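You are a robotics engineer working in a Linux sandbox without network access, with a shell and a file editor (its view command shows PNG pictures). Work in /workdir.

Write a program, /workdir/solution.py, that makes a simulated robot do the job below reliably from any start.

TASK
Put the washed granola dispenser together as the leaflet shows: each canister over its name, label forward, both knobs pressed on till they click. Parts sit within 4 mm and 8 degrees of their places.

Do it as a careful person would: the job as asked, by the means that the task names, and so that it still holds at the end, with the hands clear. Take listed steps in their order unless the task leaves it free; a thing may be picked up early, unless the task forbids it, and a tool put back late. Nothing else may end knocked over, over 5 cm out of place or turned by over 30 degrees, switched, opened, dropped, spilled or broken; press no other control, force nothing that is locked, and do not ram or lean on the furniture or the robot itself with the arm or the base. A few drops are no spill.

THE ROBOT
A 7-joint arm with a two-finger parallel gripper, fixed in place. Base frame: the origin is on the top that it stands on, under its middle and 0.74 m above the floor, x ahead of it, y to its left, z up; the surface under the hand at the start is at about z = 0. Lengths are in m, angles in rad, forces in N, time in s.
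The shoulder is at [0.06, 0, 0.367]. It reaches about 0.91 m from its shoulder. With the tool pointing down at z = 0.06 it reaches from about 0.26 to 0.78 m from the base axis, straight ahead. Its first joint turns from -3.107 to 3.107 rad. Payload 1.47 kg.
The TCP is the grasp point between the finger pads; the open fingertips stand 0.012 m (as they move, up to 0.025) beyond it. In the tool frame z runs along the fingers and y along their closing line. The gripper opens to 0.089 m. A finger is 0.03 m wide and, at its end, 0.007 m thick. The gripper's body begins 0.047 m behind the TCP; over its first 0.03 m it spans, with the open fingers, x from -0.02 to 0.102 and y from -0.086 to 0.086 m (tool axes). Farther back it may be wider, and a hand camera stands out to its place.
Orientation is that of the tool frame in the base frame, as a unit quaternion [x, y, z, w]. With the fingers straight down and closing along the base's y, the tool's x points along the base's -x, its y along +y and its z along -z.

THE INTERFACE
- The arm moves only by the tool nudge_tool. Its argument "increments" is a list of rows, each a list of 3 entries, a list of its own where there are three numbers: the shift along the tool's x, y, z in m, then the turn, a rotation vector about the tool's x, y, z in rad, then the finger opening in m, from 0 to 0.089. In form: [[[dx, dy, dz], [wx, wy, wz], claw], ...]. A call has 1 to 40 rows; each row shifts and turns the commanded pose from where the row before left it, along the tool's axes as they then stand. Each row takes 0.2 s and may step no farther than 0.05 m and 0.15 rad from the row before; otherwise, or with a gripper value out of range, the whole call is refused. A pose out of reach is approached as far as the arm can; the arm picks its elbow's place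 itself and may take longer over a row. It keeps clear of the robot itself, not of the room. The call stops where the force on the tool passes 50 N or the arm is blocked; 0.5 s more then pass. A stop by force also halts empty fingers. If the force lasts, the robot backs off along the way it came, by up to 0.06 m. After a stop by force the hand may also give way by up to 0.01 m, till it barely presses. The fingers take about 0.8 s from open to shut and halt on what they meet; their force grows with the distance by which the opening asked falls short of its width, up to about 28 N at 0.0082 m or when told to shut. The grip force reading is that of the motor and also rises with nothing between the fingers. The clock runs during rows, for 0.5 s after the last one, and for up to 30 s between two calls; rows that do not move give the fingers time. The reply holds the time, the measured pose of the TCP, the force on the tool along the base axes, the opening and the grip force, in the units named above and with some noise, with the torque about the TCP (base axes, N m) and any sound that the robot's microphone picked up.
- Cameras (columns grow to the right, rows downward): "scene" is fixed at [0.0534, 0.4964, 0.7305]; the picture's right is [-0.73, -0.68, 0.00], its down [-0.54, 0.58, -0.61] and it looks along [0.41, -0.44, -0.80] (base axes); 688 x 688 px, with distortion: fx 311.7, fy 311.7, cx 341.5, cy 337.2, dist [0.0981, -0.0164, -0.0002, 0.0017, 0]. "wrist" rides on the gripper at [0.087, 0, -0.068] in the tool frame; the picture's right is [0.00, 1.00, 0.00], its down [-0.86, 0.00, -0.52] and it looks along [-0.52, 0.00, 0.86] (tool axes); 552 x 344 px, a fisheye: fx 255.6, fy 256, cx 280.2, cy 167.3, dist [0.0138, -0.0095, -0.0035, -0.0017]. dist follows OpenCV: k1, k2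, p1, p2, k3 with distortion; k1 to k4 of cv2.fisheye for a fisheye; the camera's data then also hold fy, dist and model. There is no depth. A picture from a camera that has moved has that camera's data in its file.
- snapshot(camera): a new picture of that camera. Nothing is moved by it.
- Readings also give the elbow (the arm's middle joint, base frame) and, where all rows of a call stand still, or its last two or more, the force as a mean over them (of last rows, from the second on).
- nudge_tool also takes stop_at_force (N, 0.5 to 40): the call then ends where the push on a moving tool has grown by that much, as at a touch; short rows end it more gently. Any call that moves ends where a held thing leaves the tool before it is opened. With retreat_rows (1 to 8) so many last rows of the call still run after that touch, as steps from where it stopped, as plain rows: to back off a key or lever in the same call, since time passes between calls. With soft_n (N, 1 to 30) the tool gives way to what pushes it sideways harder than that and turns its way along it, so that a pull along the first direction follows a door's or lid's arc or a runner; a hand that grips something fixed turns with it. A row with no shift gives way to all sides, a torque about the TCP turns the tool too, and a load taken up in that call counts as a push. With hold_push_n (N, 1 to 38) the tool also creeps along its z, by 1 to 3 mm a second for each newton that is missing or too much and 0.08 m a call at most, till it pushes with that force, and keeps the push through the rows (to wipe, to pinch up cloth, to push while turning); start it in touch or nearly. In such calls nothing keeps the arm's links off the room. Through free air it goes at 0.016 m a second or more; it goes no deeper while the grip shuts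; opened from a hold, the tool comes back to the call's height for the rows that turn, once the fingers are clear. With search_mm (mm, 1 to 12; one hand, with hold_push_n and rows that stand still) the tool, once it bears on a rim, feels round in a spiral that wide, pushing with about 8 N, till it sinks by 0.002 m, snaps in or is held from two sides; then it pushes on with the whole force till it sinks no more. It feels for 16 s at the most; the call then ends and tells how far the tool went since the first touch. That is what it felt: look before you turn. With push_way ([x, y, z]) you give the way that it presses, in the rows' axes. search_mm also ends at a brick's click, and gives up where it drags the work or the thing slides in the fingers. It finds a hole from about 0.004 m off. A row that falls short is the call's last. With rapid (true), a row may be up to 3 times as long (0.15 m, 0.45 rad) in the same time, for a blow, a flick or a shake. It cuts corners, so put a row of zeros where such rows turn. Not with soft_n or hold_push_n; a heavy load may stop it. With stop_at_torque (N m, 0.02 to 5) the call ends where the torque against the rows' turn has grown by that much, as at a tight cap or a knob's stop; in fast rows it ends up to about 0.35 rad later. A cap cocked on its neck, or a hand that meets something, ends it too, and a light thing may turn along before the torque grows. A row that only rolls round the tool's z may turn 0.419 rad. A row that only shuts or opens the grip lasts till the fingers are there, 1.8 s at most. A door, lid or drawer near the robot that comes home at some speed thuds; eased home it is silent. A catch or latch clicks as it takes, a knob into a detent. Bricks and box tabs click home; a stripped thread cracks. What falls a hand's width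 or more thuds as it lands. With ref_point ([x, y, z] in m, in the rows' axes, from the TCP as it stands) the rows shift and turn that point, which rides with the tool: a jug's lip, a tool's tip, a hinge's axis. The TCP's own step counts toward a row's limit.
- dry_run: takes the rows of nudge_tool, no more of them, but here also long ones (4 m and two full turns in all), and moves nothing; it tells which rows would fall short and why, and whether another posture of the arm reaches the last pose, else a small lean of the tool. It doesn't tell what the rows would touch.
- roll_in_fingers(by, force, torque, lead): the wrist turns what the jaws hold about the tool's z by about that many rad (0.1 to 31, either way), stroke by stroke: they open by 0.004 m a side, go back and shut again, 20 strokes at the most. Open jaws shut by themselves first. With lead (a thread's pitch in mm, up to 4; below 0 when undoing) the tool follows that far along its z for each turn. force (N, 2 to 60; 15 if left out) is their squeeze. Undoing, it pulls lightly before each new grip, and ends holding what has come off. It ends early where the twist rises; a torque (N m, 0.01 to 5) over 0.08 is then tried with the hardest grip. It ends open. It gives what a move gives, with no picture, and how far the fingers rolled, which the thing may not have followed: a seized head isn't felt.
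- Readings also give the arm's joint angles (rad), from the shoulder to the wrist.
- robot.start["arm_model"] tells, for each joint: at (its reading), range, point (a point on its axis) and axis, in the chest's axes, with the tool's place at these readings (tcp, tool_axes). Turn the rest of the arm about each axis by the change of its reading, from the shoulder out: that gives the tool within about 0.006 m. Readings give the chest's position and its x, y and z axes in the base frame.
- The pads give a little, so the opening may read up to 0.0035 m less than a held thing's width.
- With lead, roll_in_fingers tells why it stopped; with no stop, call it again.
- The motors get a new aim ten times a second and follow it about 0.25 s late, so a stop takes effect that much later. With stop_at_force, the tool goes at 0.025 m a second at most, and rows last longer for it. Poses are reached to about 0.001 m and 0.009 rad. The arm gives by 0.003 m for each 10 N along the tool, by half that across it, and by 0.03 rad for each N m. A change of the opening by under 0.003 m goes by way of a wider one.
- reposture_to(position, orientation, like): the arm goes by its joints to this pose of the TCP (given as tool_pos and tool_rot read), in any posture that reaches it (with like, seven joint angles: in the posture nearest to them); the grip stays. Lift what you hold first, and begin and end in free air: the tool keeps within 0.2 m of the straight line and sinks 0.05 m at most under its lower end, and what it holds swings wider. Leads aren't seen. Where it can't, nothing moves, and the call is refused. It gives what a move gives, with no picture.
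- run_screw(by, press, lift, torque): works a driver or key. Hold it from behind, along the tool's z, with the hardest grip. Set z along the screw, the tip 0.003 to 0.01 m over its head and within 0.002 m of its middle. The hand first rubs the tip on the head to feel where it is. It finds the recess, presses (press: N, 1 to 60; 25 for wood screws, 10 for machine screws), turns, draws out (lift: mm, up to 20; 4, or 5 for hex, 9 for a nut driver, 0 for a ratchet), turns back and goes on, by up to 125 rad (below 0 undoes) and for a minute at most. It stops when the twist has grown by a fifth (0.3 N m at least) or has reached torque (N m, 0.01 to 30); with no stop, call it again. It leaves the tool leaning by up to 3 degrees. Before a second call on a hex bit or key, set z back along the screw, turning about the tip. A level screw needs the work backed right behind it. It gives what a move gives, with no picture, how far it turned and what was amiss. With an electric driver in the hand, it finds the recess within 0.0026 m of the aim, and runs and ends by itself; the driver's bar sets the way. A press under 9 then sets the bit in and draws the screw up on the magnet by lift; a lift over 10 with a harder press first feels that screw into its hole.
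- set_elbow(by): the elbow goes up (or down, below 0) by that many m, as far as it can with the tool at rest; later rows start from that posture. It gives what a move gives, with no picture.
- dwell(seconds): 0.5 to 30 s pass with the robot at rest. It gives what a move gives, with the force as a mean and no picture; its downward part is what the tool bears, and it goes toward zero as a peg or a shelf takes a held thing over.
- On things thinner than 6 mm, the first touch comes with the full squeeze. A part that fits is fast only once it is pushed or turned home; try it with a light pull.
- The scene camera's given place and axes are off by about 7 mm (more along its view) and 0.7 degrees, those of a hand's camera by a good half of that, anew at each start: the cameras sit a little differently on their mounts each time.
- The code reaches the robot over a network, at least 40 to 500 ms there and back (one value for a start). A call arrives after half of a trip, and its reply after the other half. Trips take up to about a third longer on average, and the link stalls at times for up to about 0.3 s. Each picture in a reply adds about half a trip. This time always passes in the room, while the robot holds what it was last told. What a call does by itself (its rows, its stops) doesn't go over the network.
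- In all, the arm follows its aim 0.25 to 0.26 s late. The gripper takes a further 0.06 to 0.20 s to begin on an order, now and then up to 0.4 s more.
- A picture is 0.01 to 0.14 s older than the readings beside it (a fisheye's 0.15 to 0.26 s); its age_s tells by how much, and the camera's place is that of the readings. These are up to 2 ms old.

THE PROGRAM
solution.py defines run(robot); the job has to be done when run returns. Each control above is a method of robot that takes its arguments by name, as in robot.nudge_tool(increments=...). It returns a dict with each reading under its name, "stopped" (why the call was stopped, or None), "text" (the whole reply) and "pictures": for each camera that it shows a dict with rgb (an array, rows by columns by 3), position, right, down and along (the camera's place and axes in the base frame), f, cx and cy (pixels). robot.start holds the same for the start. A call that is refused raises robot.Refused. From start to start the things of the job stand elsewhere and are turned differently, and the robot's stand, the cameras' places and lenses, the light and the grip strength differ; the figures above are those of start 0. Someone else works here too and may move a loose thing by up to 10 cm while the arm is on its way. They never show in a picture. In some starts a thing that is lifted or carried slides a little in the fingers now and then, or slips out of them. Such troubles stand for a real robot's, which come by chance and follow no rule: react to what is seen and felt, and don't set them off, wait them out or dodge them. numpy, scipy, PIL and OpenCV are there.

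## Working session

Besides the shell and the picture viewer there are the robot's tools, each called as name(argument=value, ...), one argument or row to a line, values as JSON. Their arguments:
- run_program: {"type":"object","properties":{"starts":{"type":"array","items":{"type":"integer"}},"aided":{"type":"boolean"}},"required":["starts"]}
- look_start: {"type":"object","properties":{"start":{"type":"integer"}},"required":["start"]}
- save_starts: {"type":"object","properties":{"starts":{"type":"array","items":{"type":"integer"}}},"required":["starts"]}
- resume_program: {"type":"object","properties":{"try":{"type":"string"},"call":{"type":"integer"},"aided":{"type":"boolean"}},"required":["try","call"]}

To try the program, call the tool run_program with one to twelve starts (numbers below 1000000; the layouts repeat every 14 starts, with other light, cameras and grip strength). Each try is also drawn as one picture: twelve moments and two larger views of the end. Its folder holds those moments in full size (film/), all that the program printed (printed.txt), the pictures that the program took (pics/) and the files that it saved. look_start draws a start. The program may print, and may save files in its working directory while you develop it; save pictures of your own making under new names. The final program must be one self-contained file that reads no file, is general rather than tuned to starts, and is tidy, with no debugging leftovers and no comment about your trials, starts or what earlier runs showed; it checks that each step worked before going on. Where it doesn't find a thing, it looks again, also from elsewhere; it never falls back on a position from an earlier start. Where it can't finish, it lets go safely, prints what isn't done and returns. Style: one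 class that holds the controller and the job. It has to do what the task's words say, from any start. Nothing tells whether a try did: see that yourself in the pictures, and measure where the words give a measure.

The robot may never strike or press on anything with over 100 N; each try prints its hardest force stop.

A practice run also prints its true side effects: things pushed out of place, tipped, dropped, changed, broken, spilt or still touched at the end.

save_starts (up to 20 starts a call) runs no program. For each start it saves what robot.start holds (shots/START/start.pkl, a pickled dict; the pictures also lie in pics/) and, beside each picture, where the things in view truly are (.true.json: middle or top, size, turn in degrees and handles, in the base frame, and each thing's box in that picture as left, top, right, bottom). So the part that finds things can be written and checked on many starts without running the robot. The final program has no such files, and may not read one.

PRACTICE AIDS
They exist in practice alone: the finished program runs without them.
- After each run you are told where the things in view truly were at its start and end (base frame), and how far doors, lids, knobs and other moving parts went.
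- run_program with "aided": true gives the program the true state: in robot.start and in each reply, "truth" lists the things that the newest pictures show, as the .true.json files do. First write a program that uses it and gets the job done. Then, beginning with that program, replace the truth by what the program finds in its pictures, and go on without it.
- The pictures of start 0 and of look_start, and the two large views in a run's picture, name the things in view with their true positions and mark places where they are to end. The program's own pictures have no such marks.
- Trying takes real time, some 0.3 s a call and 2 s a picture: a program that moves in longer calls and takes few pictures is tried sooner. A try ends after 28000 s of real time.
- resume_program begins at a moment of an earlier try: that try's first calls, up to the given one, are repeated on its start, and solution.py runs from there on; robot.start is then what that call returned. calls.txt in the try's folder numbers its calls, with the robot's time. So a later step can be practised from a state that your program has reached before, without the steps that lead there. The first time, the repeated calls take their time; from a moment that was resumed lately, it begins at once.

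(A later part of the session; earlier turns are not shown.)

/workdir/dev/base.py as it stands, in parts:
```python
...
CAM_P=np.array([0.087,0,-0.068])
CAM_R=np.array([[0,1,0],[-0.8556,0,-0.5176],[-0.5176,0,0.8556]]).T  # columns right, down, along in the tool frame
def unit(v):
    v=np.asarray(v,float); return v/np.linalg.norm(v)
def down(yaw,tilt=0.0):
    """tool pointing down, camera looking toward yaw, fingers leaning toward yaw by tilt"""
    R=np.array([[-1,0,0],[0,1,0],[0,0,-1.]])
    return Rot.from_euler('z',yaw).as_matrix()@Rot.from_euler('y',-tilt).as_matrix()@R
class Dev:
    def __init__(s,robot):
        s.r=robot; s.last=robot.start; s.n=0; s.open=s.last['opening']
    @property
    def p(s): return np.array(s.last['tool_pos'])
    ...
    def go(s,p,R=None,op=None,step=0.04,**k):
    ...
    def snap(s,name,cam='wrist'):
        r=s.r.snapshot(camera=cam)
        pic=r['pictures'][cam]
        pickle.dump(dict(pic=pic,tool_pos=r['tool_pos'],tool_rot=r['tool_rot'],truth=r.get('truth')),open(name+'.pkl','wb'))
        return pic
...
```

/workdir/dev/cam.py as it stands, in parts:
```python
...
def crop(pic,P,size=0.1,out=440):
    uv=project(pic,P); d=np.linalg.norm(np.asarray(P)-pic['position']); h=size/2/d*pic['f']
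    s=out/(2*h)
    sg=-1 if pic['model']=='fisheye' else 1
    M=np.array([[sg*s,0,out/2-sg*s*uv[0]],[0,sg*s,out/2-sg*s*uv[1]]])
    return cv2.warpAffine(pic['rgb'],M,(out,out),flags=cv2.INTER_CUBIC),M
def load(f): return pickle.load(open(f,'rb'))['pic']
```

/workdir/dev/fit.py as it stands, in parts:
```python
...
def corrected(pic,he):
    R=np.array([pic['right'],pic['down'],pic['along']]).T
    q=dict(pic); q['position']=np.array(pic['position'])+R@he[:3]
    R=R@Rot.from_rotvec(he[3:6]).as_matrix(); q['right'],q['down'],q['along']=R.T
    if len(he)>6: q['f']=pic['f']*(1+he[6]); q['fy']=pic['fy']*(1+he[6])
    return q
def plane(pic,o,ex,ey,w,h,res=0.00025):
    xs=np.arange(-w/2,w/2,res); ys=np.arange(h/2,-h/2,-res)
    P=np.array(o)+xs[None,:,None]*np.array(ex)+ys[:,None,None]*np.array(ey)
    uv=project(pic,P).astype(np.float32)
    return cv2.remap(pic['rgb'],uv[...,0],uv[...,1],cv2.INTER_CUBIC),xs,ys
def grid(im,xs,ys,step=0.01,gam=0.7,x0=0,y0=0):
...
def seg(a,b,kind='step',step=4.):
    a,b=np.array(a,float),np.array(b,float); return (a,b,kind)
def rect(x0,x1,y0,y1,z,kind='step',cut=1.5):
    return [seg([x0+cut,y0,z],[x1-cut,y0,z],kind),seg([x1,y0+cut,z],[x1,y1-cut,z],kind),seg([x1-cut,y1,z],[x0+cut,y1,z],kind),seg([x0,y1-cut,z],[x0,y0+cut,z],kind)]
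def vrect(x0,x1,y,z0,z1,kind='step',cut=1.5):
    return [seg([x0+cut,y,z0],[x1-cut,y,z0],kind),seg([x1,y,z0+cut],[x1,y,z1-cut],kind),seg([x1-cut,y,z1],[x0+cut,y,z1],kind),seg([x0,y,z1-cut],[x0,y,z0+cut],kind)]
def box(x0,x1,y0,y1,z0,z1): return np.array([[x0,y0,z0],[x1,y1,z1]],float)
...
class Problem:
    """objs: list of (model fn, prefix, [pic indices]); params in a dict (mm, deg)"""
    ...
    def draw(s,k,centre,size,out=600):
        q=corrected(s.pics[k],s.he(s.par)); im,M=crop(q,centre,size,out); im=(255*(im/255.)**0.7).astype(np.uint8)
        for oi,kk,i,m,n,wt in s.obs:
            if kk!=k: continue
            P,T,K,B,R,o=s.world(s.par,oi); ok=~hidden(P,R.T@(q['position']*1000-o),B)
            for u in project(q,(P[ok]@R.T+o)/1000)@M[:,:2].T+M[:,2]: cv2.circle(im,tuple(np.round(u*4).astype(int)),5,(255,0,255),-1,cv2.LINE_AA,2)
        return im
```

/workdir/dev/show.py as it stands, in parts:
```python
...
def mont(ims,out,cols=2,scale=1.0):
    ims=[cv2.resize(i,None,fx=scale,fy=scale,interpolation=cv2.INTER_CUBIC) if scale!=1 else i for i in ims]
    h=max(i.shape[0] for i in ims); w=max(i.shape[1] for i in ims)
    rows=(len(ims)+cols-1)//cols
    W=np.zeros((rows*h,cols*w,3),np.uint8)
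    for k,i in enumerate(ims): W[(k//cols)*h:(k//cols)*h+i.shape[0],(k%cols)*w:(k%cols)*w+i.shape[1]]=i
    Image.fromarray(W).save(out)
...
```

View /workdir/v/a.png

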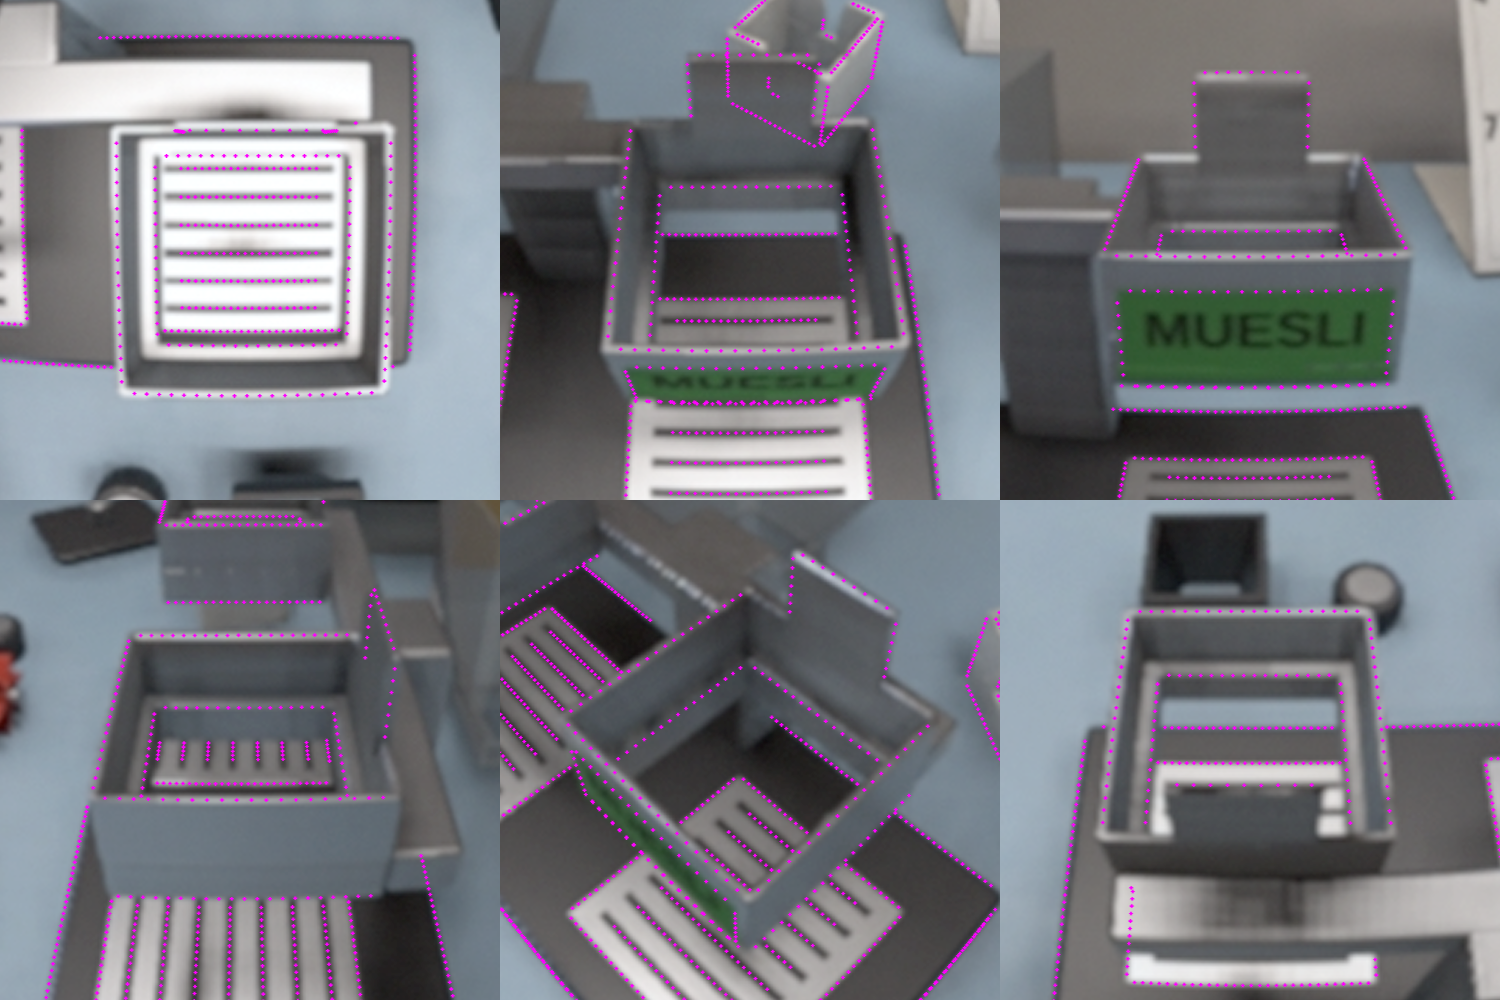

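```bash
cd /workdir; cat > dev/e3.py <<'EOF'
def run(robot):
    d=Dev(robot)
    d.go(d.p+[0,0,0.05])
    def view(name,tgt,yaw,pitch,dist,off=0.15):
        R=down(np.radians(yaw),np.radians(pitch-31.2))
        ray=R@CAM_R@unit([0,-off,1])
        c=np.array(tgt)-ray*dist; p=c-R@CAM_P
        if d.p[2]<0.27: d.go([d.p[0],d.p[1],0.27])
        d.jump([p[0],p[1],max(p[2],0.27)],R)
        d.go(p,R); d.last=robot.dwell(seconds=0.5); d.snap(name)
    t=[0.321,0.022,0.075]
    view('cb0',t,180,5,0.22)
    view('cb1',t,180,70,0.2)
    view('cb2',t,-90,70,0.2)
    view('cb3',t,-135,50,0.22)
    view('cb4',t,-60,50,0.22)
    t=[0.064,-0.251,0.015]
    view('li0',t,117,0,0.2)
    view('li1',t,117,50,0.19)
    view('li2',t,117,78,0.25)
    view('li3',t,160,55,0.2)
    view('pl0',[0.13,0,0.05],135,55,0.45)
    view('pl1',[0.13,0,0.05],-150,45,0.35)
    t=[0.316,-0.289,0.02]
    view('wi0',t,90,15,0.16)
    view('wi1',t,90,75,0.17)
    view('wi2',t,180,50,0.18)
    view('wi3',t,135,45,0.17)
    # the hand before the scene camera
    d.go([d.p[0],d.p[1],0.3])
    for i,(yaw,op) in enumerate([(0,0.089),(90,0.089),(90,0.0),(180,0.0)]):
        R=down(np.radians(yaw+110),0)
        d.jump([0.32,-0.25,0.42],R); d.go(d.p,op=op); d.last=robot.dwell(seconds=1); d.snap('hand%d'%i,'scene'); d.snap('handw%d'%i)
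    # fingertip reach against the opening
    R=down(np.radians(90),0)
    d.jump([0.35,-0.42,0.25],R)
    for op in (0.089,0.07,0.058,0.036,0.02,0.003):
        d.go([0.35,-0.40,0.04],R,op=op); d.last=robot.dwell(seconds=1); d.snap('op%d'%(op*1000))
        d.go([0.35,-0.40,0.0],R,step=0.002,stop_at_force=3); d.last=robot.dwell(seconds=0.5)
        print('TIP',op,d.last['opening'],d.p,d.last['force'])
    d.go([0.35,-0.40,0.1],R)
EOF
cat dev/base.py dev/e3.py > solution.py
```

```text
(no output)
```

run_program(
  starts=[4],
  aided=true,
)

```text
start 4: the program ran to its end; ended at 175 s after 126 calls; force stops 0; side effects: none; picture: runs/006_start4/film.png
truly, at the start (base frame, m): black spout middle [0.494, -0.277, 0.019], turned 1.0 degrees; wheel housing middle [0.187, -0.136, 0.025], turned 12.0 degrees; paddle wheel middle [0.316, -0.289, 0.02], turned -3.0 degrees; granola canister middle [0.321, 0.022, 0.068], turned -91.0 degrees; canister lid middle [0.064, -0.251, 0.016], turned 27.0 degrees; black spout middle [0.789, -0.229, 0.019], turned -116.0 degrees; wheel housing middle [0.504, 0.042, 0.025], turned -35.0 degrees; paddle wheel middle [0.649, -0.277, 0.02], turned 11.0 degrees; muesli canister middle [0.648, -0.044, 0.068], turned 138.0 degrees; canister lid middle [0.86, -0.097, 0.016], turned 12.0 degrees; ribbed knob middle [0.248, -0.285, 0.011], turned 141.0 degrees; ribbed knob middle [0.416, -0.274, 0.011], turned 138.0 degrees; dispenser stand middle [0.4, -0.129, 0.08], turned 0.0 degrees; leaflet middle [0.816, 0.163, 0.133], turned -1.0 degrees
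truly, at the end (base frame, m): black spout middle [0.494, -0.277, 0.019], turned 1.0 degrees; wheel housing middle [0.187, -0.136, 0.025], turned 12.0 degrees; paddle wheel middle [0.316, -0.289, 0.02], turned -3.0 degrees; canister lid middle [0.064, -0.251, 0.016], turned 27.0 degrees; black spout middle [0.789, -0.229, 0.019], turned -116.0 degrees; wheel housing middle [0.504, 0.042, 0.025], turned -35.0 degrees; paddle wheel middle [0.649, -0.277, 0.02], turned 11.0 degrees; muesli canister middle [0.648, -0.044, 0.068], turned 138.0 degrees; canister lid middle [0.86, -0.097, 0.016], turned 12.0 degrees; ribbed knob middle [0.248, -0.285, 0.011], turned 141.0 degrees; ribbed knob middle [0.416, -0.274, 0.011], turned 138.0 degrees; dispenser stand middle [0.4, -0.129, 0.08], turned 0.0 degrees
0.031, 0.391, 0.607] None []
go [ 0.35 -0.4   0.  ] err [  0.    0.  -18.9] 0.004 F [0.9, -0.1, -0.4] op 0.07 0.1 q [-0.911, 0.688, -0.026, 2.101, 0.038, 0.351, 0.604] stopped in row 13: the force on the tool changed by as much as was asked; the commanded pose now lies on the row's line, as far along as the tool got []
TIP 0.07 0.07 [ 0.3501 -0.4     0.0189] [-0.1, -0.2, 0.8]
go [ 0.35 -0.4   0.04] err [-0.9 -0.5 -0.2] 0.006 F [-0.3, 0.4, 1.4] op 0.058 0.1 q [-0.915, 0.63, -0.024, 2.114, 0.044, 0.403, 0.597] None []
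go [ 0.35 -0.4   0.  ] err [ -1.2  -0.1 -21.7] 0.002 F [-0.5, 0.5, 0.7] op 0.058 0.1 q [-0.906, 0.681, -0.03, 2.1, 0.044, 0.36, 0.6] stopped in row 12: the force on the tool changed by as much as was asked; the commanded pose now lies on the row's line, as far along as the tool got []
TIP 0.058 0.058 [ 0.3512 -0.3999  0.0217] [0.1, 0.1, 0.6]
go [ 0.35 -0.4   0.04] err [ 1.3 -0.7 -0.1] 0.005 F [-0.3, 0.2, -0.5] op 0.0361 0.0 q [-0.915, 0.627, -0.026, 2.122, 0.051, 0.393, 0.588] None []
go [ 0.35 -0.4   0.  ] err [ -0.6   0.2 -24.7] 0.002 F [0.1, 0.4, 0.8] op 0.0361 0.0 q [-0.913, 0.672, -0.026, 2.103, 0.054, 0.367, 0.588] stopped in row 10: the force on the tool changed by as much as was asked; the commanded pose now lies on the row's line, as far along as the tool got []
TIP 0.036 0.0361 [ 0.3505 -0.4002  0.0247] [0.1, -0.2, 0.5]
go [ 0.35 -0.4   0.04] err [-0.2 -0.4  1. ] 0.002 F [0.5, 0.8, 0.6] op 0.0199 0.1 q [-0.909, 0.632, -0.03, 2.117, 0.054, 0.394, 0.588] None []
go [ 0.35 -0.4   0.  ] err [  0.4  -0.7 -25.1] 0.002 F [-0.7, -0.3, 0.8] op 0.0199 0.0 q [-0.909, 0.668, -0.028, 2.108, 0.058, 0.365, 0.585] stopped in row 9: the force on the tool changed by as much as was asked; the commanded pose now lies on the row's line, as far along as the tool got []
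TIP 0.02 0.0199 [ 0.3496 -0.3992  0.0251] [0.2, -0.5, 0.6]
go [ 0.35 -0.4   0.04] err [ 0.  -0.2 -0.4] 0.002 F [-0.2, -0.9, 0.1] op 0.004 0.1 q [-0.906, 0.628, -0.033, 2.119, 0.058, 0.396, 0.585] None []
go [ 0.35 -0.4   0.  ] err [ -0.2   0.2 -24.9] 0.002 F [-0.4, 0.3, 1.0] op 0.004 0.1 q [-0.908, 0.672, -0.031, 2.103, 0.063, 0.367, 0.581] stopped in row 10: the force on the tool changed by as much as was asked; the commanded pose now lies on the row's line, as far along as the tool got []
TIP 0.003 0.004 [ 0.3501 -0.4003  0.0249] [-0.4, -0.4, 0.1]
go [ 0.35 -0.4   0.1 ] err [-0.8 -1.4 -0.8] 0.005 F [0.4, -0.2, 0.0] op 0.004 0.1 q [-0.874, 0.466, -0.063, 2.152, 0.049, 0.524, 0.599] None []
```

```bash
cd /workdir; grep "TIP\|refus" runs/006_start4/printed.txt; cat > dev/t.py <<'EOF'
import sys; sys.path.insert(0,'dev')
from models import *; from show import mont
D='runs/006_start4/'; par=pickle.load(open('dev/par4.pkl','rb')); he=np.array([par['h%d'%i] for i in range(6)])/1000; np.save('dev/he4.npy',he)
L=lambda n:corrected(load(D+n+'.pkl'),he)
ims=[]
for n,t,s in [('cb%d'%i,[0.321,0.022,0.07],0.2) for i in range(5)]+[('li%d'%i,[0.064,-0.251,0.015],0.14) for i in (1,2,3)]+[('wi%d'%i,[0.316,-0.289,0.02],0.1) for i in range(4)]:
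    ims.append((255*(crop(L(n),t,s,400)[0]/255.)**0.7).astype(np.uint8))
mont(ims,'v/a.png',4)
ims=[]
for i in range(4):
    d=pickle.load(open(D+'hand%d.pkl'%i,'rb')); R=Rot.from_quat(d['tool_rot']).as_matrix(); p=np.array(d['tool_pos'])
    ex=R[:,1] if i in (0,3) else R[:,0]
    v=np.array(d['pic']['position'])-p; print(np.round(R.T@v,2))
    ex=R[:,1] if abs(R[:,0]@v)>abs(R[:,1]@v) else R[:,0]
    ims.append(grid(*plane(d['pic'],p+[0,0,0.1],ex,[0,0,1],0.28,0.3,0.0007),step=0.02,y0=0.1))
mont(ims,'v/b.png',4)
EOF
python3 dev/t.py
```

```text
refused it found no way there; nothing moved
TIP 0.089 0.0887 [ 0.3523 -0.4008  0.0124] [0.1, 0.3, -0.1]
TIP 0.07 0.07 [ 0.3501 -0.4     0.0189] [-0.1, -0.2, 0.8]
TIP 0.058 0.058 [ 0.3512 -0.3999  0.0217] [0.1, 0.1, 0.6]
TIP 0.036 0.0361 [ 0.3505 -0.4002  0.0247] [0.1, -0.2, 0.5]
TIP 0.02 0.0199 [ 0.3496 -0.3992  0.0251] [0.2, -0.5, 0.6]
TIP 0.003 0.004 [ 0.3501 -0.4003  0.0249] [-0.4, -0.4, 0.1]
[ 0.2   0.18 -0.31]
[-0.18  0.2  -0.31]
[-0.18  0.2  -0.31]
[-0.2  -0.18 -0.31]
```

View /workdir/v/a.png

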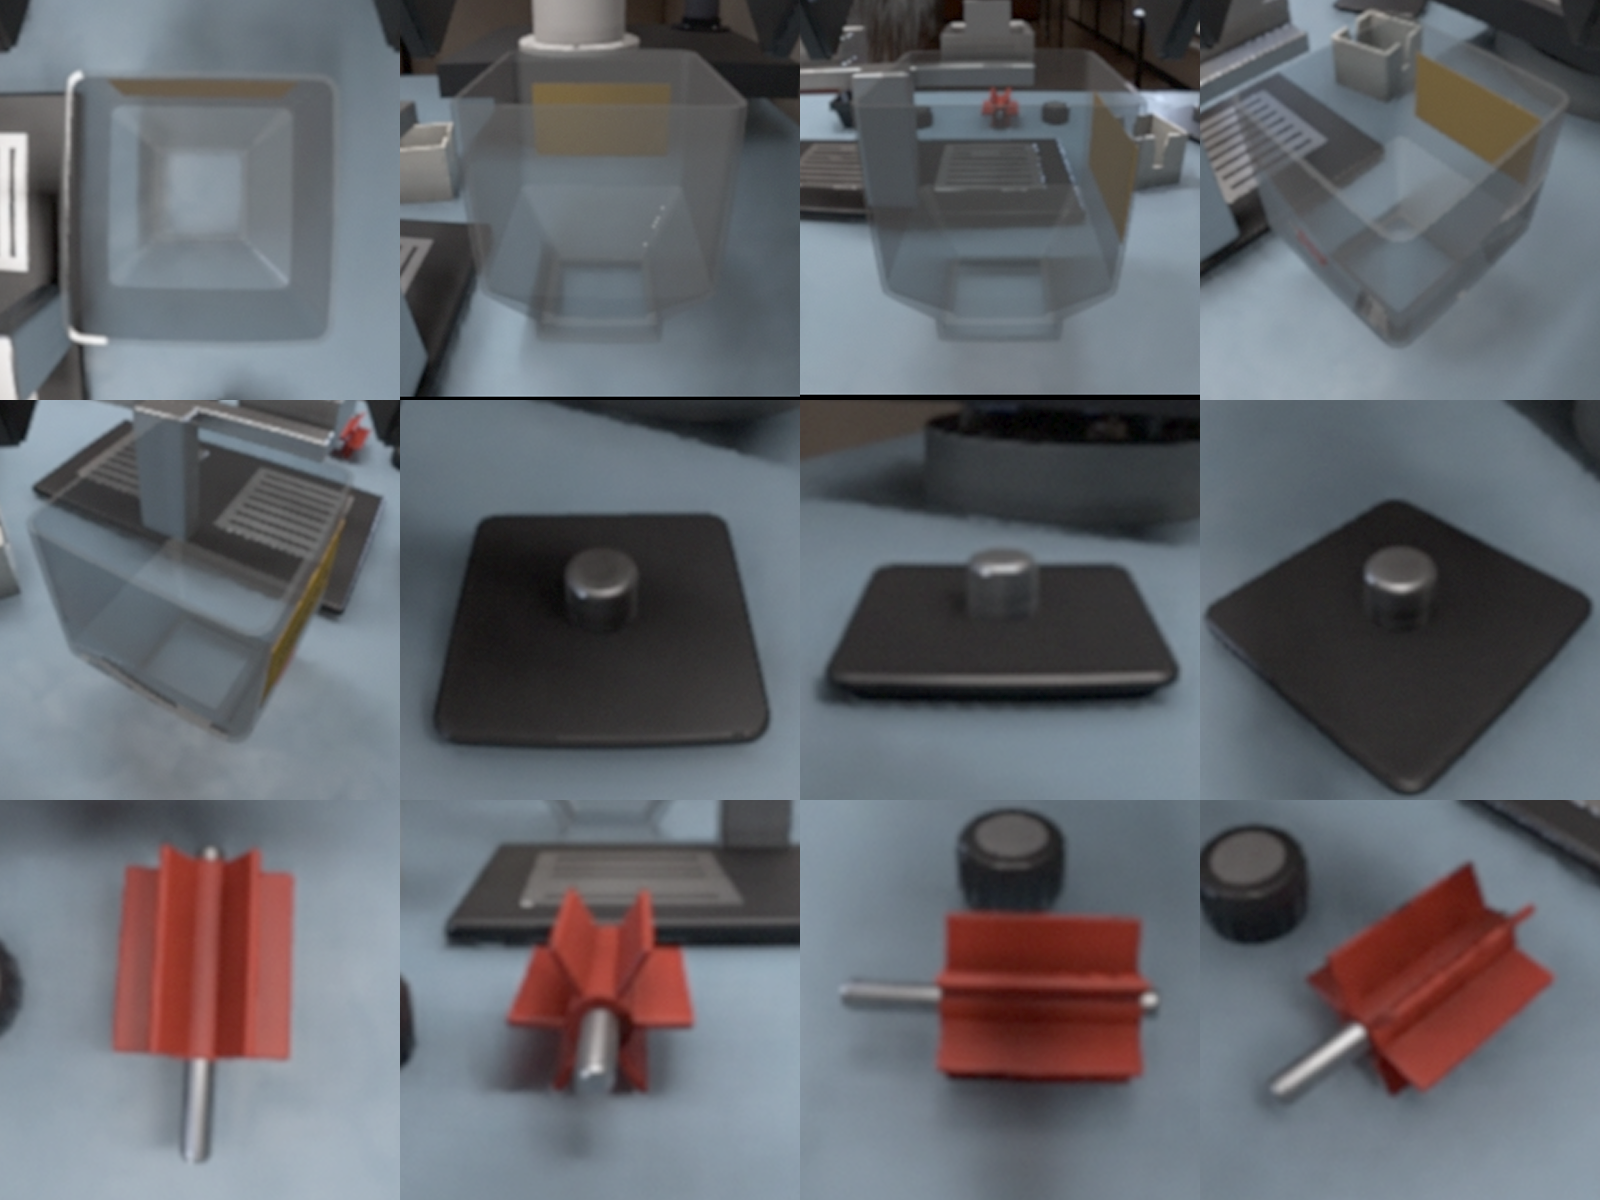

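View /workdir/v/b.png

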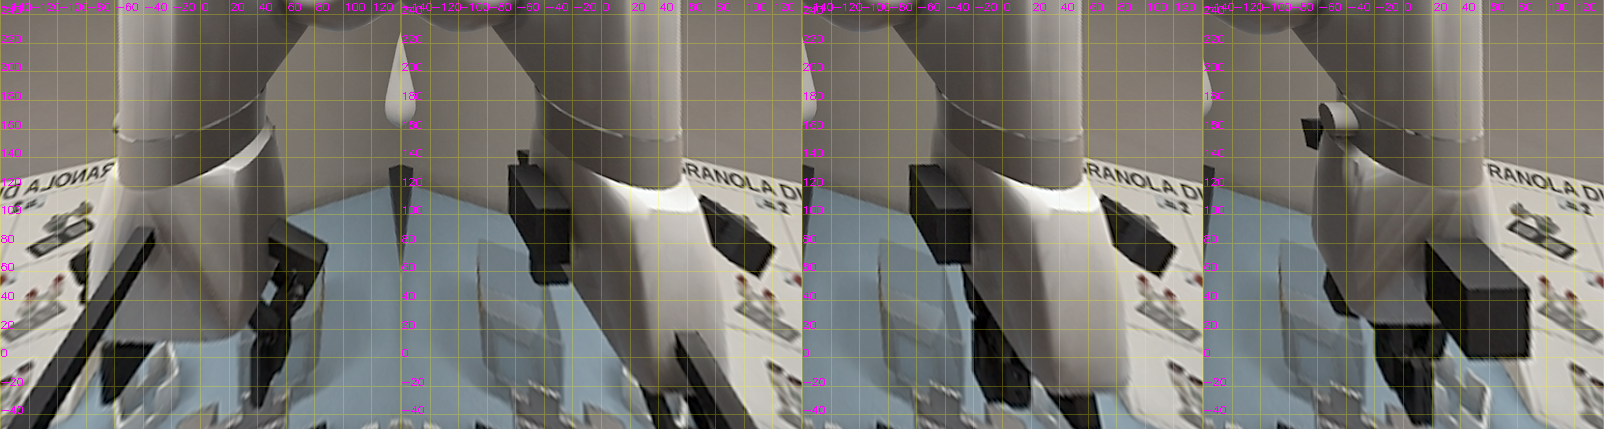

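```bash
cd /workdir; cat >> dev/models.py <<'EOF'
PAR2=dict(kw=52,kt=135,kf=45,kn=24,kz=12,ko=28,kz2=15,kl=32,kl0=85,kl1=120,kly=-52.5,
 dw=52,dt=12,db=7,dp=47,dk=11,dz=31,dz2=29,
 wr=22,w0=-14,w1=34,ws0=-39.5,ws1=39.5,wsr=3.5,wz=19.5, nr=17.5,nc=11,nt=21,nz=18)
def ring(r,z,n=24,kind='step'):
    a=np.linspace(0,2*np.pi,n+1); r=r/np.cos(np.pi/n)
    return [seg([r*np.cos(a[i]),r*np.sin(a[i]),z],[r*np.cos(a[i+1]),r*np.sin(a[i+1]),z],kind) for i in range(n)]
def canister(p):
    g=type('g',(),p)
    E=rect(-g.kw,g.kw,-g.kw,g.kw,g.kt,cut=8)+rect(-g.kw,g.kw,-g.kw,g.kw,g.kf,cut=8)+rect(-g.kn,g.kn,-g.kn,g.kn,0,cut=4)+rect(-g.ko,g.ko,-g.ko,g.ko,g.kz2,cut=4)+vrect(-g.kl,g.kl,g.kly,g.kl0,g.kl1)
    for a in (-1,1):
        for b in (-1,1): E+=[seg([a*(g.kw-2),b*(g.kw-2),g.kf+3],[a*(g.kw-2),b*(g.kw-2),g.kt-3])]
    return E,[]
def lid(p):
    g=type('g',(),p)
    E=rect(-g.dw,g.dw,-g.dw,g.dw,g.dt,cut=9)+rect(-g.dw,g.dw,-g.dw,g.dw,g.db,cut=9)+rect(-g.dp,g.dp,-g.dp,g.dp,0,cut=9)+ring(g.dk,g.dz,12)+ring(g.dk,g.dt,12)
    return E,[box(-g.dw,g.dw,-g.dw,g.dw,g.db,g.dt),box(-g.dp,g.dp,-g.dp,g.dp,0,g.db),box(-9,9,-9,9,0,g.dz-1)]
def wheel(p):
    g=type('g',(),p); E=[]
    for k in range(4):
        c,s=np.cos(k*np.pi/3),np.sin(k*np.pi/3)
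        E+=[seg([g.wr*c,g.w0+2,g.wz+g.wr*s],[g.wr*c,g.w1-2,g.wz+g.wr*s])]
        for y in (g.w0,g.w1): E+=[seg([10*c,y,g.wz+10*s],[20*c,y,g.wz+20*s])]
    E+=[seg([-1.6,y,g.wz],[1.6,y,g.wz]) for y in (g.ws0,g.ws1)]
    return E,[box(-20,20,g.w0,g.w1,g.wz-.5,g.wz-.1),box(-10,10,g.w0+1,g.w1-1,g.wz,g.wz+12)]
EOF
cat > dev/t.py <<'EOF'
import sys; sys.path.insert(0,'dev')
from models import *; from show import mont
D='runs/006_start4/'; par=pickle.load(open('dev/par4.pkl','rb'))
names=['cb%d'%i for i in range(5)]+['li%d'%i for i in range(4)]+['wi%d'%i for i in range(4)]
pics=[load(D+n+'.pkl') for n in names]
par.update(PAR2,Cx=321,Cy=22,Ca=-91,Lx=64,Ly=-251,La=27,Wx=316,Wy=-289,Wa=-3)
pr=Problem(pics,[(canister,'C',range(5)),(lid,'L',range(5,9)),(wheel,'W',range(9,13))],par,1.0)
free='Cx Cy Ca Lx Ly La Wx Wa kt kf kn ko kz2 kl kl0 kl1 kw kly dw dt db dp dk dz wr w0 w1 ws0 ws1 wz'.split()
pr.run(free,(7,5,3,2,1.5))
mont([pr.draw(k,[0.321,0.022,0.07],0.2,450) for k in (0,1,2,3)]+[pr.draw(k,[0.064,-0.251,0.015],0.14,450) for k in (6,7)]+[pr.draw(k,[0.316,-0.289,0.02],0.1,450) for k in (9,11)],'v/a.png',4)
EOF
time python3 dev/t.py
cat > dev/e4.py <<'EOF'
def run(robot):
    import io,contextlib
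    d=Dev(robot)
    with contextlib.redirect_stdout(io.StringIO()):
      d.go(d.p+[0,0,0.1])
      for i,(yaw,op) in enumerate([(0,0.089),(90,0.089),(90,0.025),(90,0.058)]):
        R=down(np.radians(yaw+180),0)
        d.jump([0.40,-0.25,0.44],R); d.go(d.p,op=op); d.last=robot.dwell(seconds=1); d.snap('hand%d'%i,'scene')
EOF
cat dev/base.py dev/e4.py > solution.py
```

```text
n 3128 med 0.35 Cx=321.29 Cy=21.81 Ca=-91.06 Lx=64.69 Ly=-251.54 La=27.43 Wx=316.70 Wa=-2.68 kt=135.91 kf=48.31 kn=25.73 ko=23.93 kz2=11.80 kl=40.32 kl0=69.93 kl1=114.65 kw=52.09 kly=-52.52 dw=53.17 dt=9.56 db=9.55 dp=48.99 dk=11.08 dz=30.52 wr=21.92 w0=-13.96 w1=33.88 ws0=-39.23 ws1=39.54 wz=20.41
real	0m11.071s
user	0m14.434s
sys	0m1.810s
```

View /workdir/v/a.png

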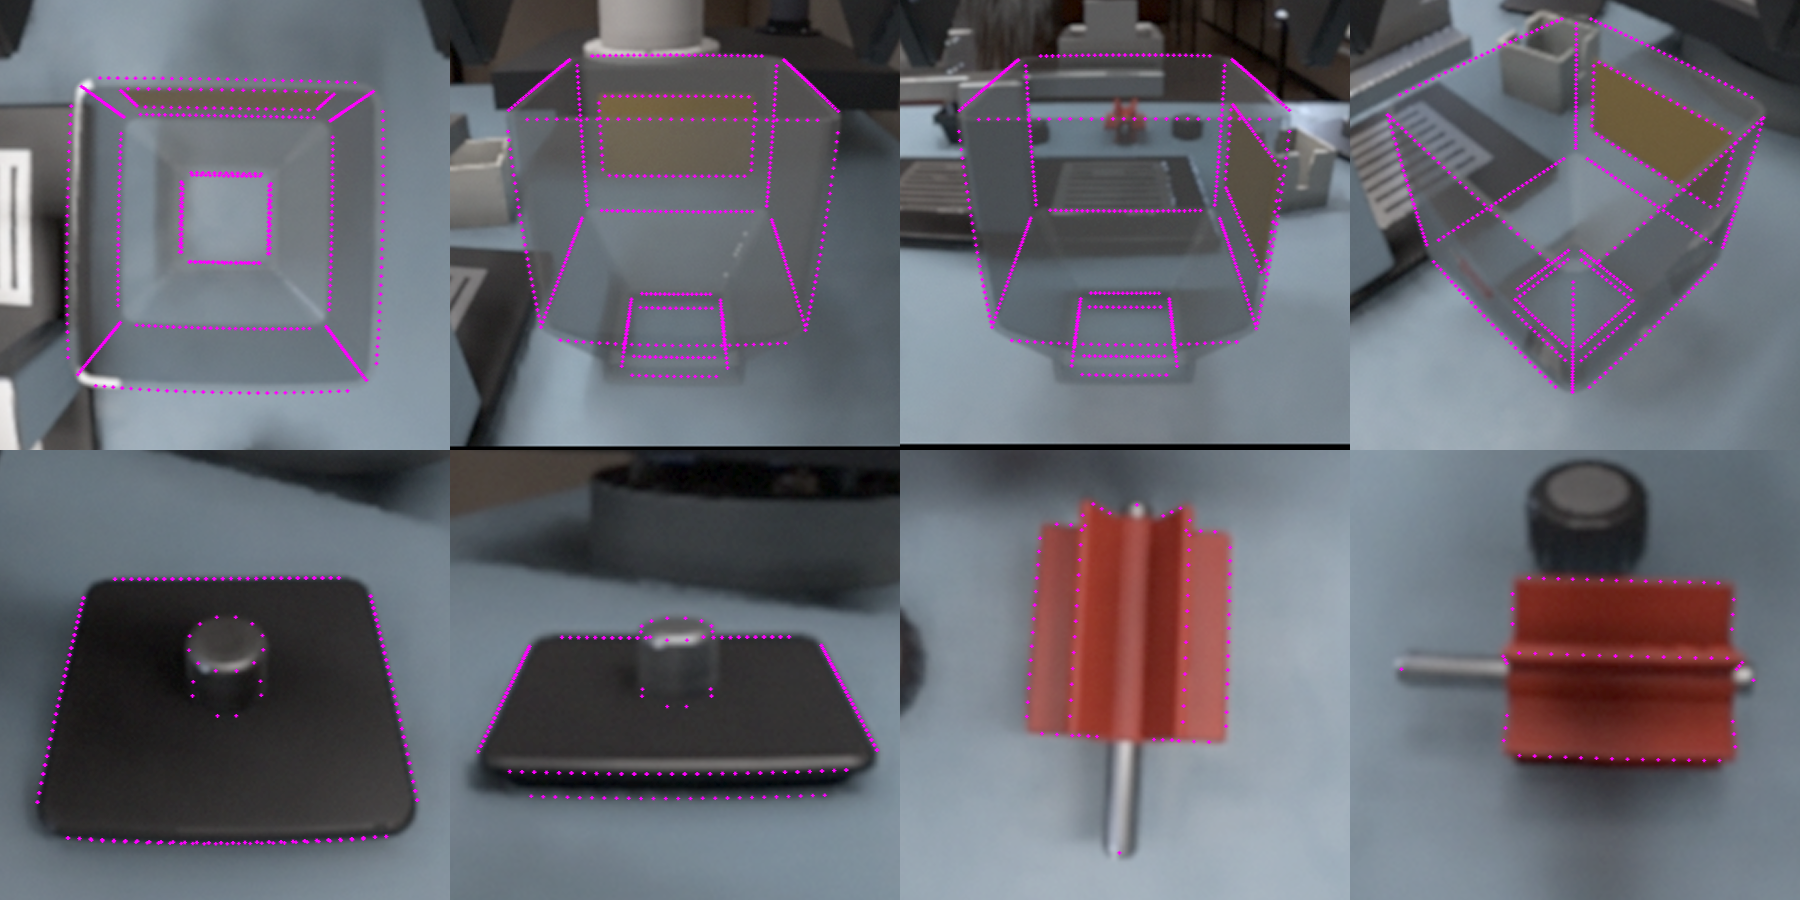

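run_program(
  starts=[12],
)

```text
start 12: the program crashed; ended at 0 s after 1 calls; force stops 0; side effects: none; picture: runs/007_start12/film.png
truly, at the start (base frame, m): black spout middle [0.349, -0.036, 0.019], turned 27.0 degrees; wheel housing middle [0.178, 0.128, 0.025], turned 138.0 degrees; paddle wheel middle [0.224, -0.015, 0.02], turned -7.0 degrees; granola canister middle [0.304, 0.364, 0.068], turned -129.0 degrees; canister lid middle [0.129, 0.27, 0.016], turned 63.0 degrees; black spout middle [0.474, -0.031, 0.019], turned -9.0 degrees; wheel housing middle [0.813, 0.16, 0.025], turned 158.0 degrees; paddle wheel middle [0.641, 0.0, 0.02], turned -2.0 degrees; muesli canister middle [0.642, 0.177, 0.068], turned 158.0 degrees; canister lid middle [0.775, -0.014, 0.016], turned 17.0 degrees; ribbed knob middle [0.163, 0.048, 0.011], turned 93.0 degrees; ribbed knob middle [0.466, 0.046, 0.011], turned 130.0 degrees
truly, at the end (base frame, m): black spout middle [0.349, -0.036, 0.019], turned 27.0 degrees; wheel housing middle [0.178, 0.128, 0.025], turned 138.0 degrees; paddle wheel middle [0.224, -0.015, 0.02], turned -7.0 degrees; granola canister middle [0.304, 0.364, 0.068], turned -129.0 degrees; canister lid middle [0.129, 0.27, 0.016], turned 63.0 degrees; black spout middle [0.474, -0.031, 0.019], turned -9.0 degrees; wheel housing middle [0.813, 0.16, 0.025], turned 158.0 degrees; paddle wheel middle [0.641, 0.0, 0.02], turned -2.0 degrees; muesli canister middle [0.642, 0.177, 0.068], turned 158.0 degrees; canister lid middle [0.775, -0.014, 0.016], turned 17.0 degrees; ribbed knob middle [0.163, 0.048, 0.011], turned 93.0 degrees; ribbed knob middle [0.466, 0.046, 0.011], turned 130.0 degrees
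Traceback (most recent call last):
  File "solution.py", line 97, in run
    d.go(d.p+[0,0,0.1])
    ~~~~^^^^^^^^^^^^^^^
  File "solution.py", line 32, in go
    s.last=s.r.nudge_tool(increments=rows[i:i+40],**k)
           ~~~~~~~~~~~~~~^^^^^^^^^^^^^^^^^^^^^^^^^^^^^
Refused: 0.0891 is not a number from 0 to 0.089
```

```bash
cd /workdir; sed -i "s/s.open=s.last\['opening'\]/s.open=min(0.089,s.last['opening'])/" dev/base.py; cat dev/base.py dev/e4.py > solution.py
cat > dev/t.py <<'EOF'
import sys; sys.path.insert(0,'dev')
from models import *; from show import mont
D='runs/006_start4/'; he=np.load('dev/he4.npy')
L=lambda n:corrected(load(D+n+'.pkl'),he)
X,Y,Z=np.eye(3); C=np.array([0.3213,0.0218,0])
def enh(t):
    im=t[0].astype(float); lo,hi=np.percentile(im,[1,99]); return (np.clip((im-lo)/(hi-lo),0,1)*255).astype(np.uint8),t[1],t[2]
ims=[]
ims.append(grid(*enh(plane(L('cb1'),C+[0.033,0,0.02],Y,Z,0.13,0.08,0.00025)),y0=0.02,gam=1))
ims.append(grid(*enh(plane(L('cb2'),C+[0,0.033,0.02],-X,Z,0.13,0.08,0.00025)),y0=0.02,gam=1))
ims.append(grid(*enh(plane(L('cb0'),C+[0,0,0.012],X,Y,0.13,0.08,0.00025)),gam=1))
ims.append(grid(*enh(plane(L('cb1'),C+[0,0,0.0],Y,-X,0.13,0.08,0.00025)),gam=1))
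a=np.radians(27.4); e1=np.array([np.cos(a),np.sin(a),0]); e2=np.cross(Z,e1); Lc=np.array([0.0647,-0.2515,0])
ims.append(grid(*enh(plane(L('li2'),Lc-e2*0.05+[0,0,0.02],e1,Z,0.13,0.08,0.00025)),y0=0.02,gam=1))
ims.append(grid(*enh(plane(L('li2'),Lc+[0,0,0.02],e1,Z,0.13,0.08,0.00025)),y0=0.02,gam=1))
mont(ims,'v/a.png',3)
ims=[grid(*plane(L('pl0'),[0,0,0.1],X,Y,0.6,0.5,0.001),step=0.05,gam=0.5),grid(*plane(L('pl1'),[0,0,0.1],X,Y,0.6,0.5,0.001),step=0.05,gam=0.5),(255*(L('pl0')['rgb'][::-1,::-1]/255.)**0.5).astype(np.uint8)]
mont(ims,'v/b.png',3)
EOF
python3 dev/t.py
```

```text
(no output)
```

View /workdir/v/a.png

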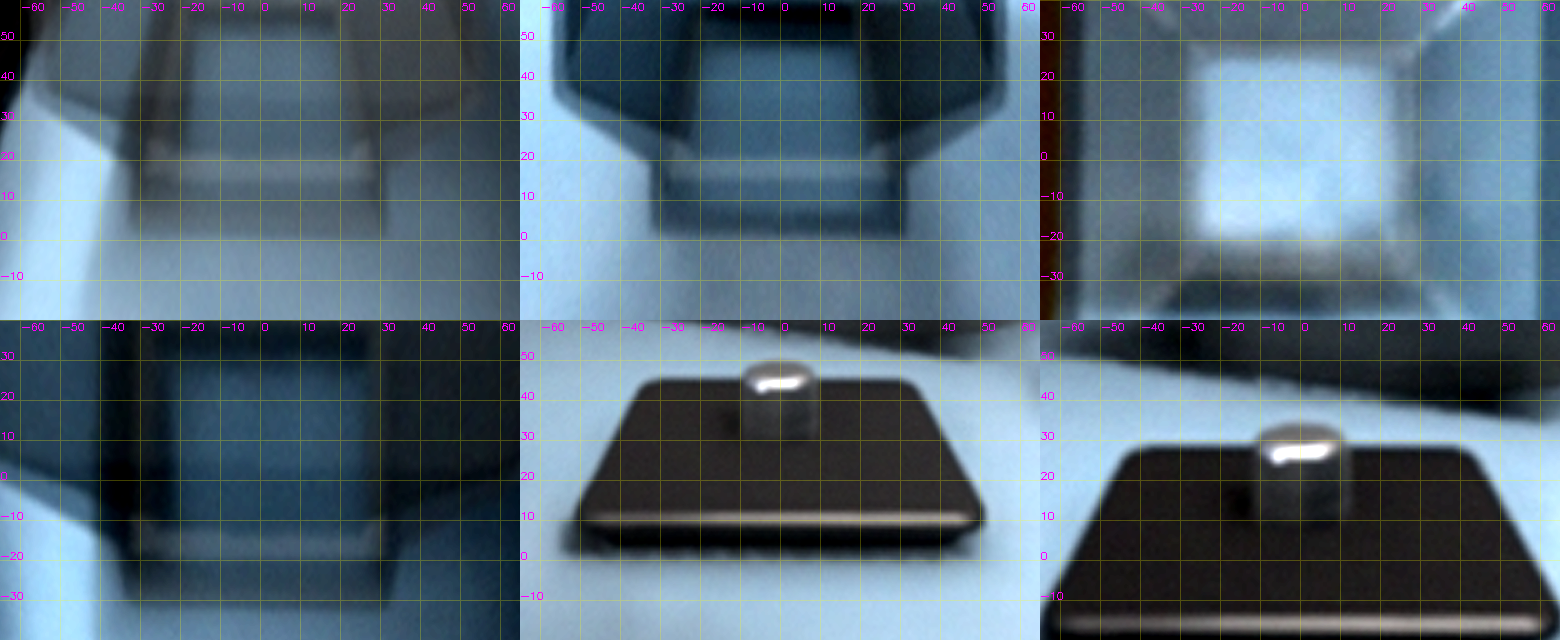

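View /workdir/v/b.png

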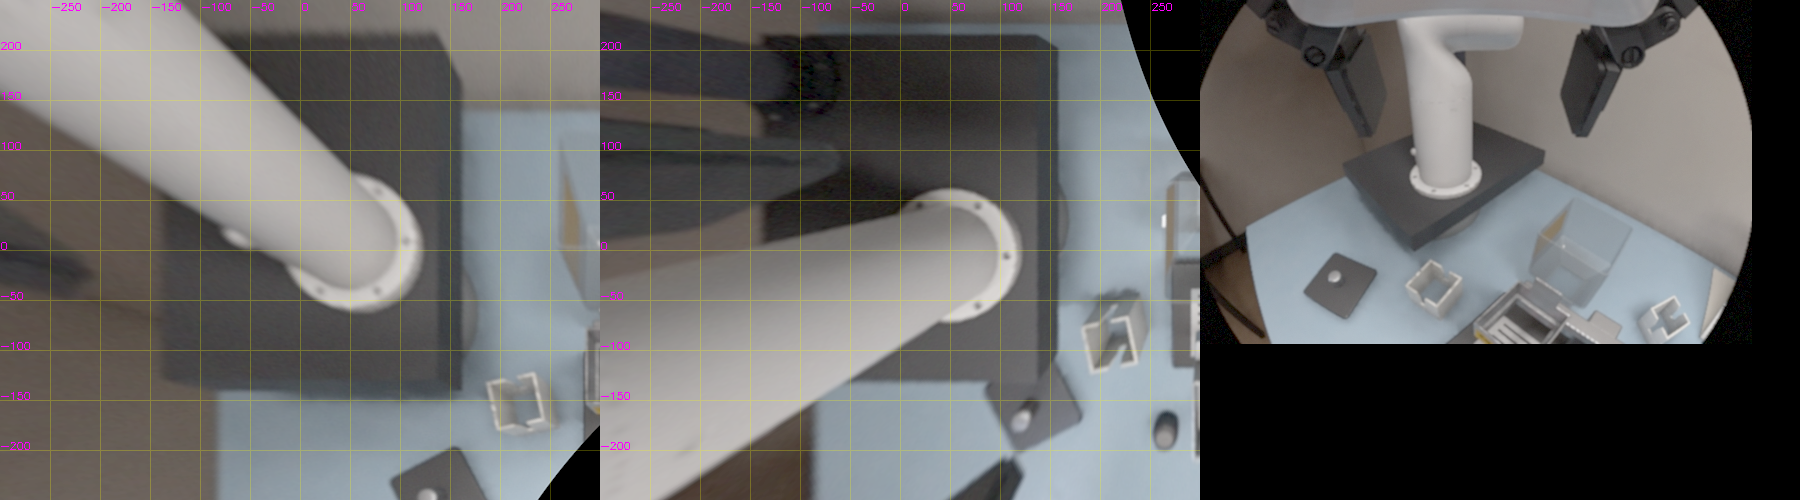

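run_program(
  starts=[12],
)

```text
start 12: the program ran to its end; ended at 21 s after 17 calls; force stops 0; side effects: none; picture: runs/008_start12/film.png
truly, at the start (base frame, m): black spout middle [0.349, -0.036, 0.019], turned 27.0 degrees; wheel housing middle [0.178, 0.128, 0.025], turned 138.0 degrees; paddle wheel middle [0.224, -0.015, 0.02], turned -7.0 degrees; granola canister middle [0.304, 0.364, 0.068], turned -129.0 degrees; canister lid middle [0.129, 0.27, 0.016], turned 63.0 degrees; black spout middle [0.474, -0.031, 0.019], turned -9.0 degrees; wheel housing middle [0.813, 0.16, 0.025], turned 158.0 degrees; paddle wheel middle [0.641, 0.0, 0.02], turned -2.0 degrees; muesli canister middle [0.642, 0.177, 0.068], turned 158.0 degrees; canister lid middle [0.775, -0.014, 0.016], turned 17.0 degrees; ribbed knob middle [0.163, 0.048, 0.011], turned 93.0 degrees; ribbed knob middle [0.466, 0.046, 0.011], turned 130.0 degrees
truly, at the end (base frame, m): black spout middle [0.349, -0.036, 0.019], turned 27.0 degrees; wheel housing middle [0.178, 0.128, 0.025], turned 138.0 degrees; paddle wheel middle [0.224, -0.015, 0.02], turned -7.0 degrees; granola canister middle [0.304, 0.364, 0.068], turned -129.0 degrees; canister lid middle [0.129, 0.27, 0.016], turned 63.0 degrees; black spout middle [0.474, -0.031, 0.019], turned -9.0 degrees; wheel housing middle [0.813, 0.16, 0.025], turned 158.0 degrees; paddle wheel middle [0.641, 0.0, 0.02], turned -2.0 degrees; muesli canister middle [0.642, 0.177, 0.068], turned 158.0 degrees; canister lid middle [0.775, -0.014, 0.016], turned 17.0 degrees; ribbed knob middle [0.163, 0.048, 0.011], turned 93.0 degrees; ribbed knob middle [0.466, 0.046, 0.011], turned 130.0 degrees
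```

```bash
cd /workdir; python3 - <<'EOF'
import re
s=open('dev/models.py').read()
s=s.replace("kf=45,kn=24,kz=12,ko=28,kz2=15,kl=32,kl0=85,kl1=120","kf=48,kn=32.5,kz=12,ko=24,kz2=15,kl=40,kl0=70,kl1=115").replace("dt=12,db=7,dp=47","dt=11.5,db=8,dp=48")
open('dev/models.py','w').write(s)
EOF
cat > dev/t.py <<'EOF'
import sys; sys.path.insert(0,'dev')
from models import *; from show import mont
D='runs/006_start4/'; par=pickle.load(open('dev/par4.pkl','rb'))
names=['cb%d'%i for i in range(5)]+['li%d'%i for i in range(4)]+['wi%d'%i for i in range(4)]+['pl0','pl1']
pics=[load(D+n+'.pkl') for n in names]
par.update(PAR2,Cx=321,Cy=22,Ca=-91,Lx=64,Ly=-251,La=27,Wx=316,Wy=-289,Wa=-3)
pr=Problem(pics,[(canister,'C',range(5)),(lid,'L',range(5,9)),(wheel,'W',range(9,13)),(stand,'S',[0,1,3,4,9,10,11,12,13,14])],par,1.0)
pr.run('Cx Cy Ca Lx Ly La Wx Wy Wa Sx Sy Sa h0 h1 h2 h3 h4 h5'.split(),(5,3,2))
free='Cx Cy Ca Lx Ly La Wx Wa Sx Sy Sa h0 h1 h2 h3 h4 h5 kt kf kn ko kz2 kl kl0 kl1 kw kly dw dt db dp dk dz wr w0 w1 ws0 ws1 wz'.split()
pr.run(free,(2,1.5))
ims=[]
for i in range(4):
    d=pickle.load(open('runs/008_start12/hand%d.pkl'%i,'rb')); R=Rot.from_quat(d['tool_rot']).as_matrix(); p=np.array(d['tool_pos'])
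    v=np.array(d['pic']['position'])-p; print(np.round(R.T@v,2))
    ex=R[:,1] if abs(R[:,0]@v)>abs(R[:,1]@v) else R[:,0]
    ims.append(grid(*plane(d['pic'],p+[0,0,0.11],ex,[0,0,1],0.26,0.3,0.0006),step=0.02,y0=0.11,gam=0.55))
mont(ims,'v/b.png',4)
EOF
python3 dev/t.py
```

```text
n 8864 med 0.319 Cx=321.29 Cy=21.52 Ca=-91.03 Lx=65.31 Ly=-252.13 La=27.50 Wx=316.36 Wy=-288.97 Wa=-2.60 Sx=400.30 Sy=-128.75 Sa=0.09 h0=0.48 h1=3.15 h2=-4.11 h3=-2.37 h4=6.60 h5=0.25
n 8370 med 0.239 Cx=321.40 Cy=21.62 Ca=-91.03 Lx=64.54 Ly=-251.48 La=27.38 Wx=316.48 Wa=-2.69 Sx=400.30 Sy=-128.79 Sa=0.07 h0=0.46 h1=3.22 h2=-4.13 h3=-2.17 h4=6.71 h5=0.33 kt=135.98 kf=48.24 kn=32.20 ko=24.06 kz2=12.72 kl=40.30 kl0=70.02 kl1=114.72 kw=52.17 kly=-52.56 dw=52.78 dt=10.23 db=7.75 dp=49.12 dk=11.10 dz=30.49 wr=21.99 w0=-14.01 w1=33.98 ws0=-39.24 ws1=53.37 wz=20.18
[ 0.    0.39 -0.14]
[-0.39  0.   -0.13]
[-0.39  0.   -0.13]
[-0.39  0.   -0.13]
```

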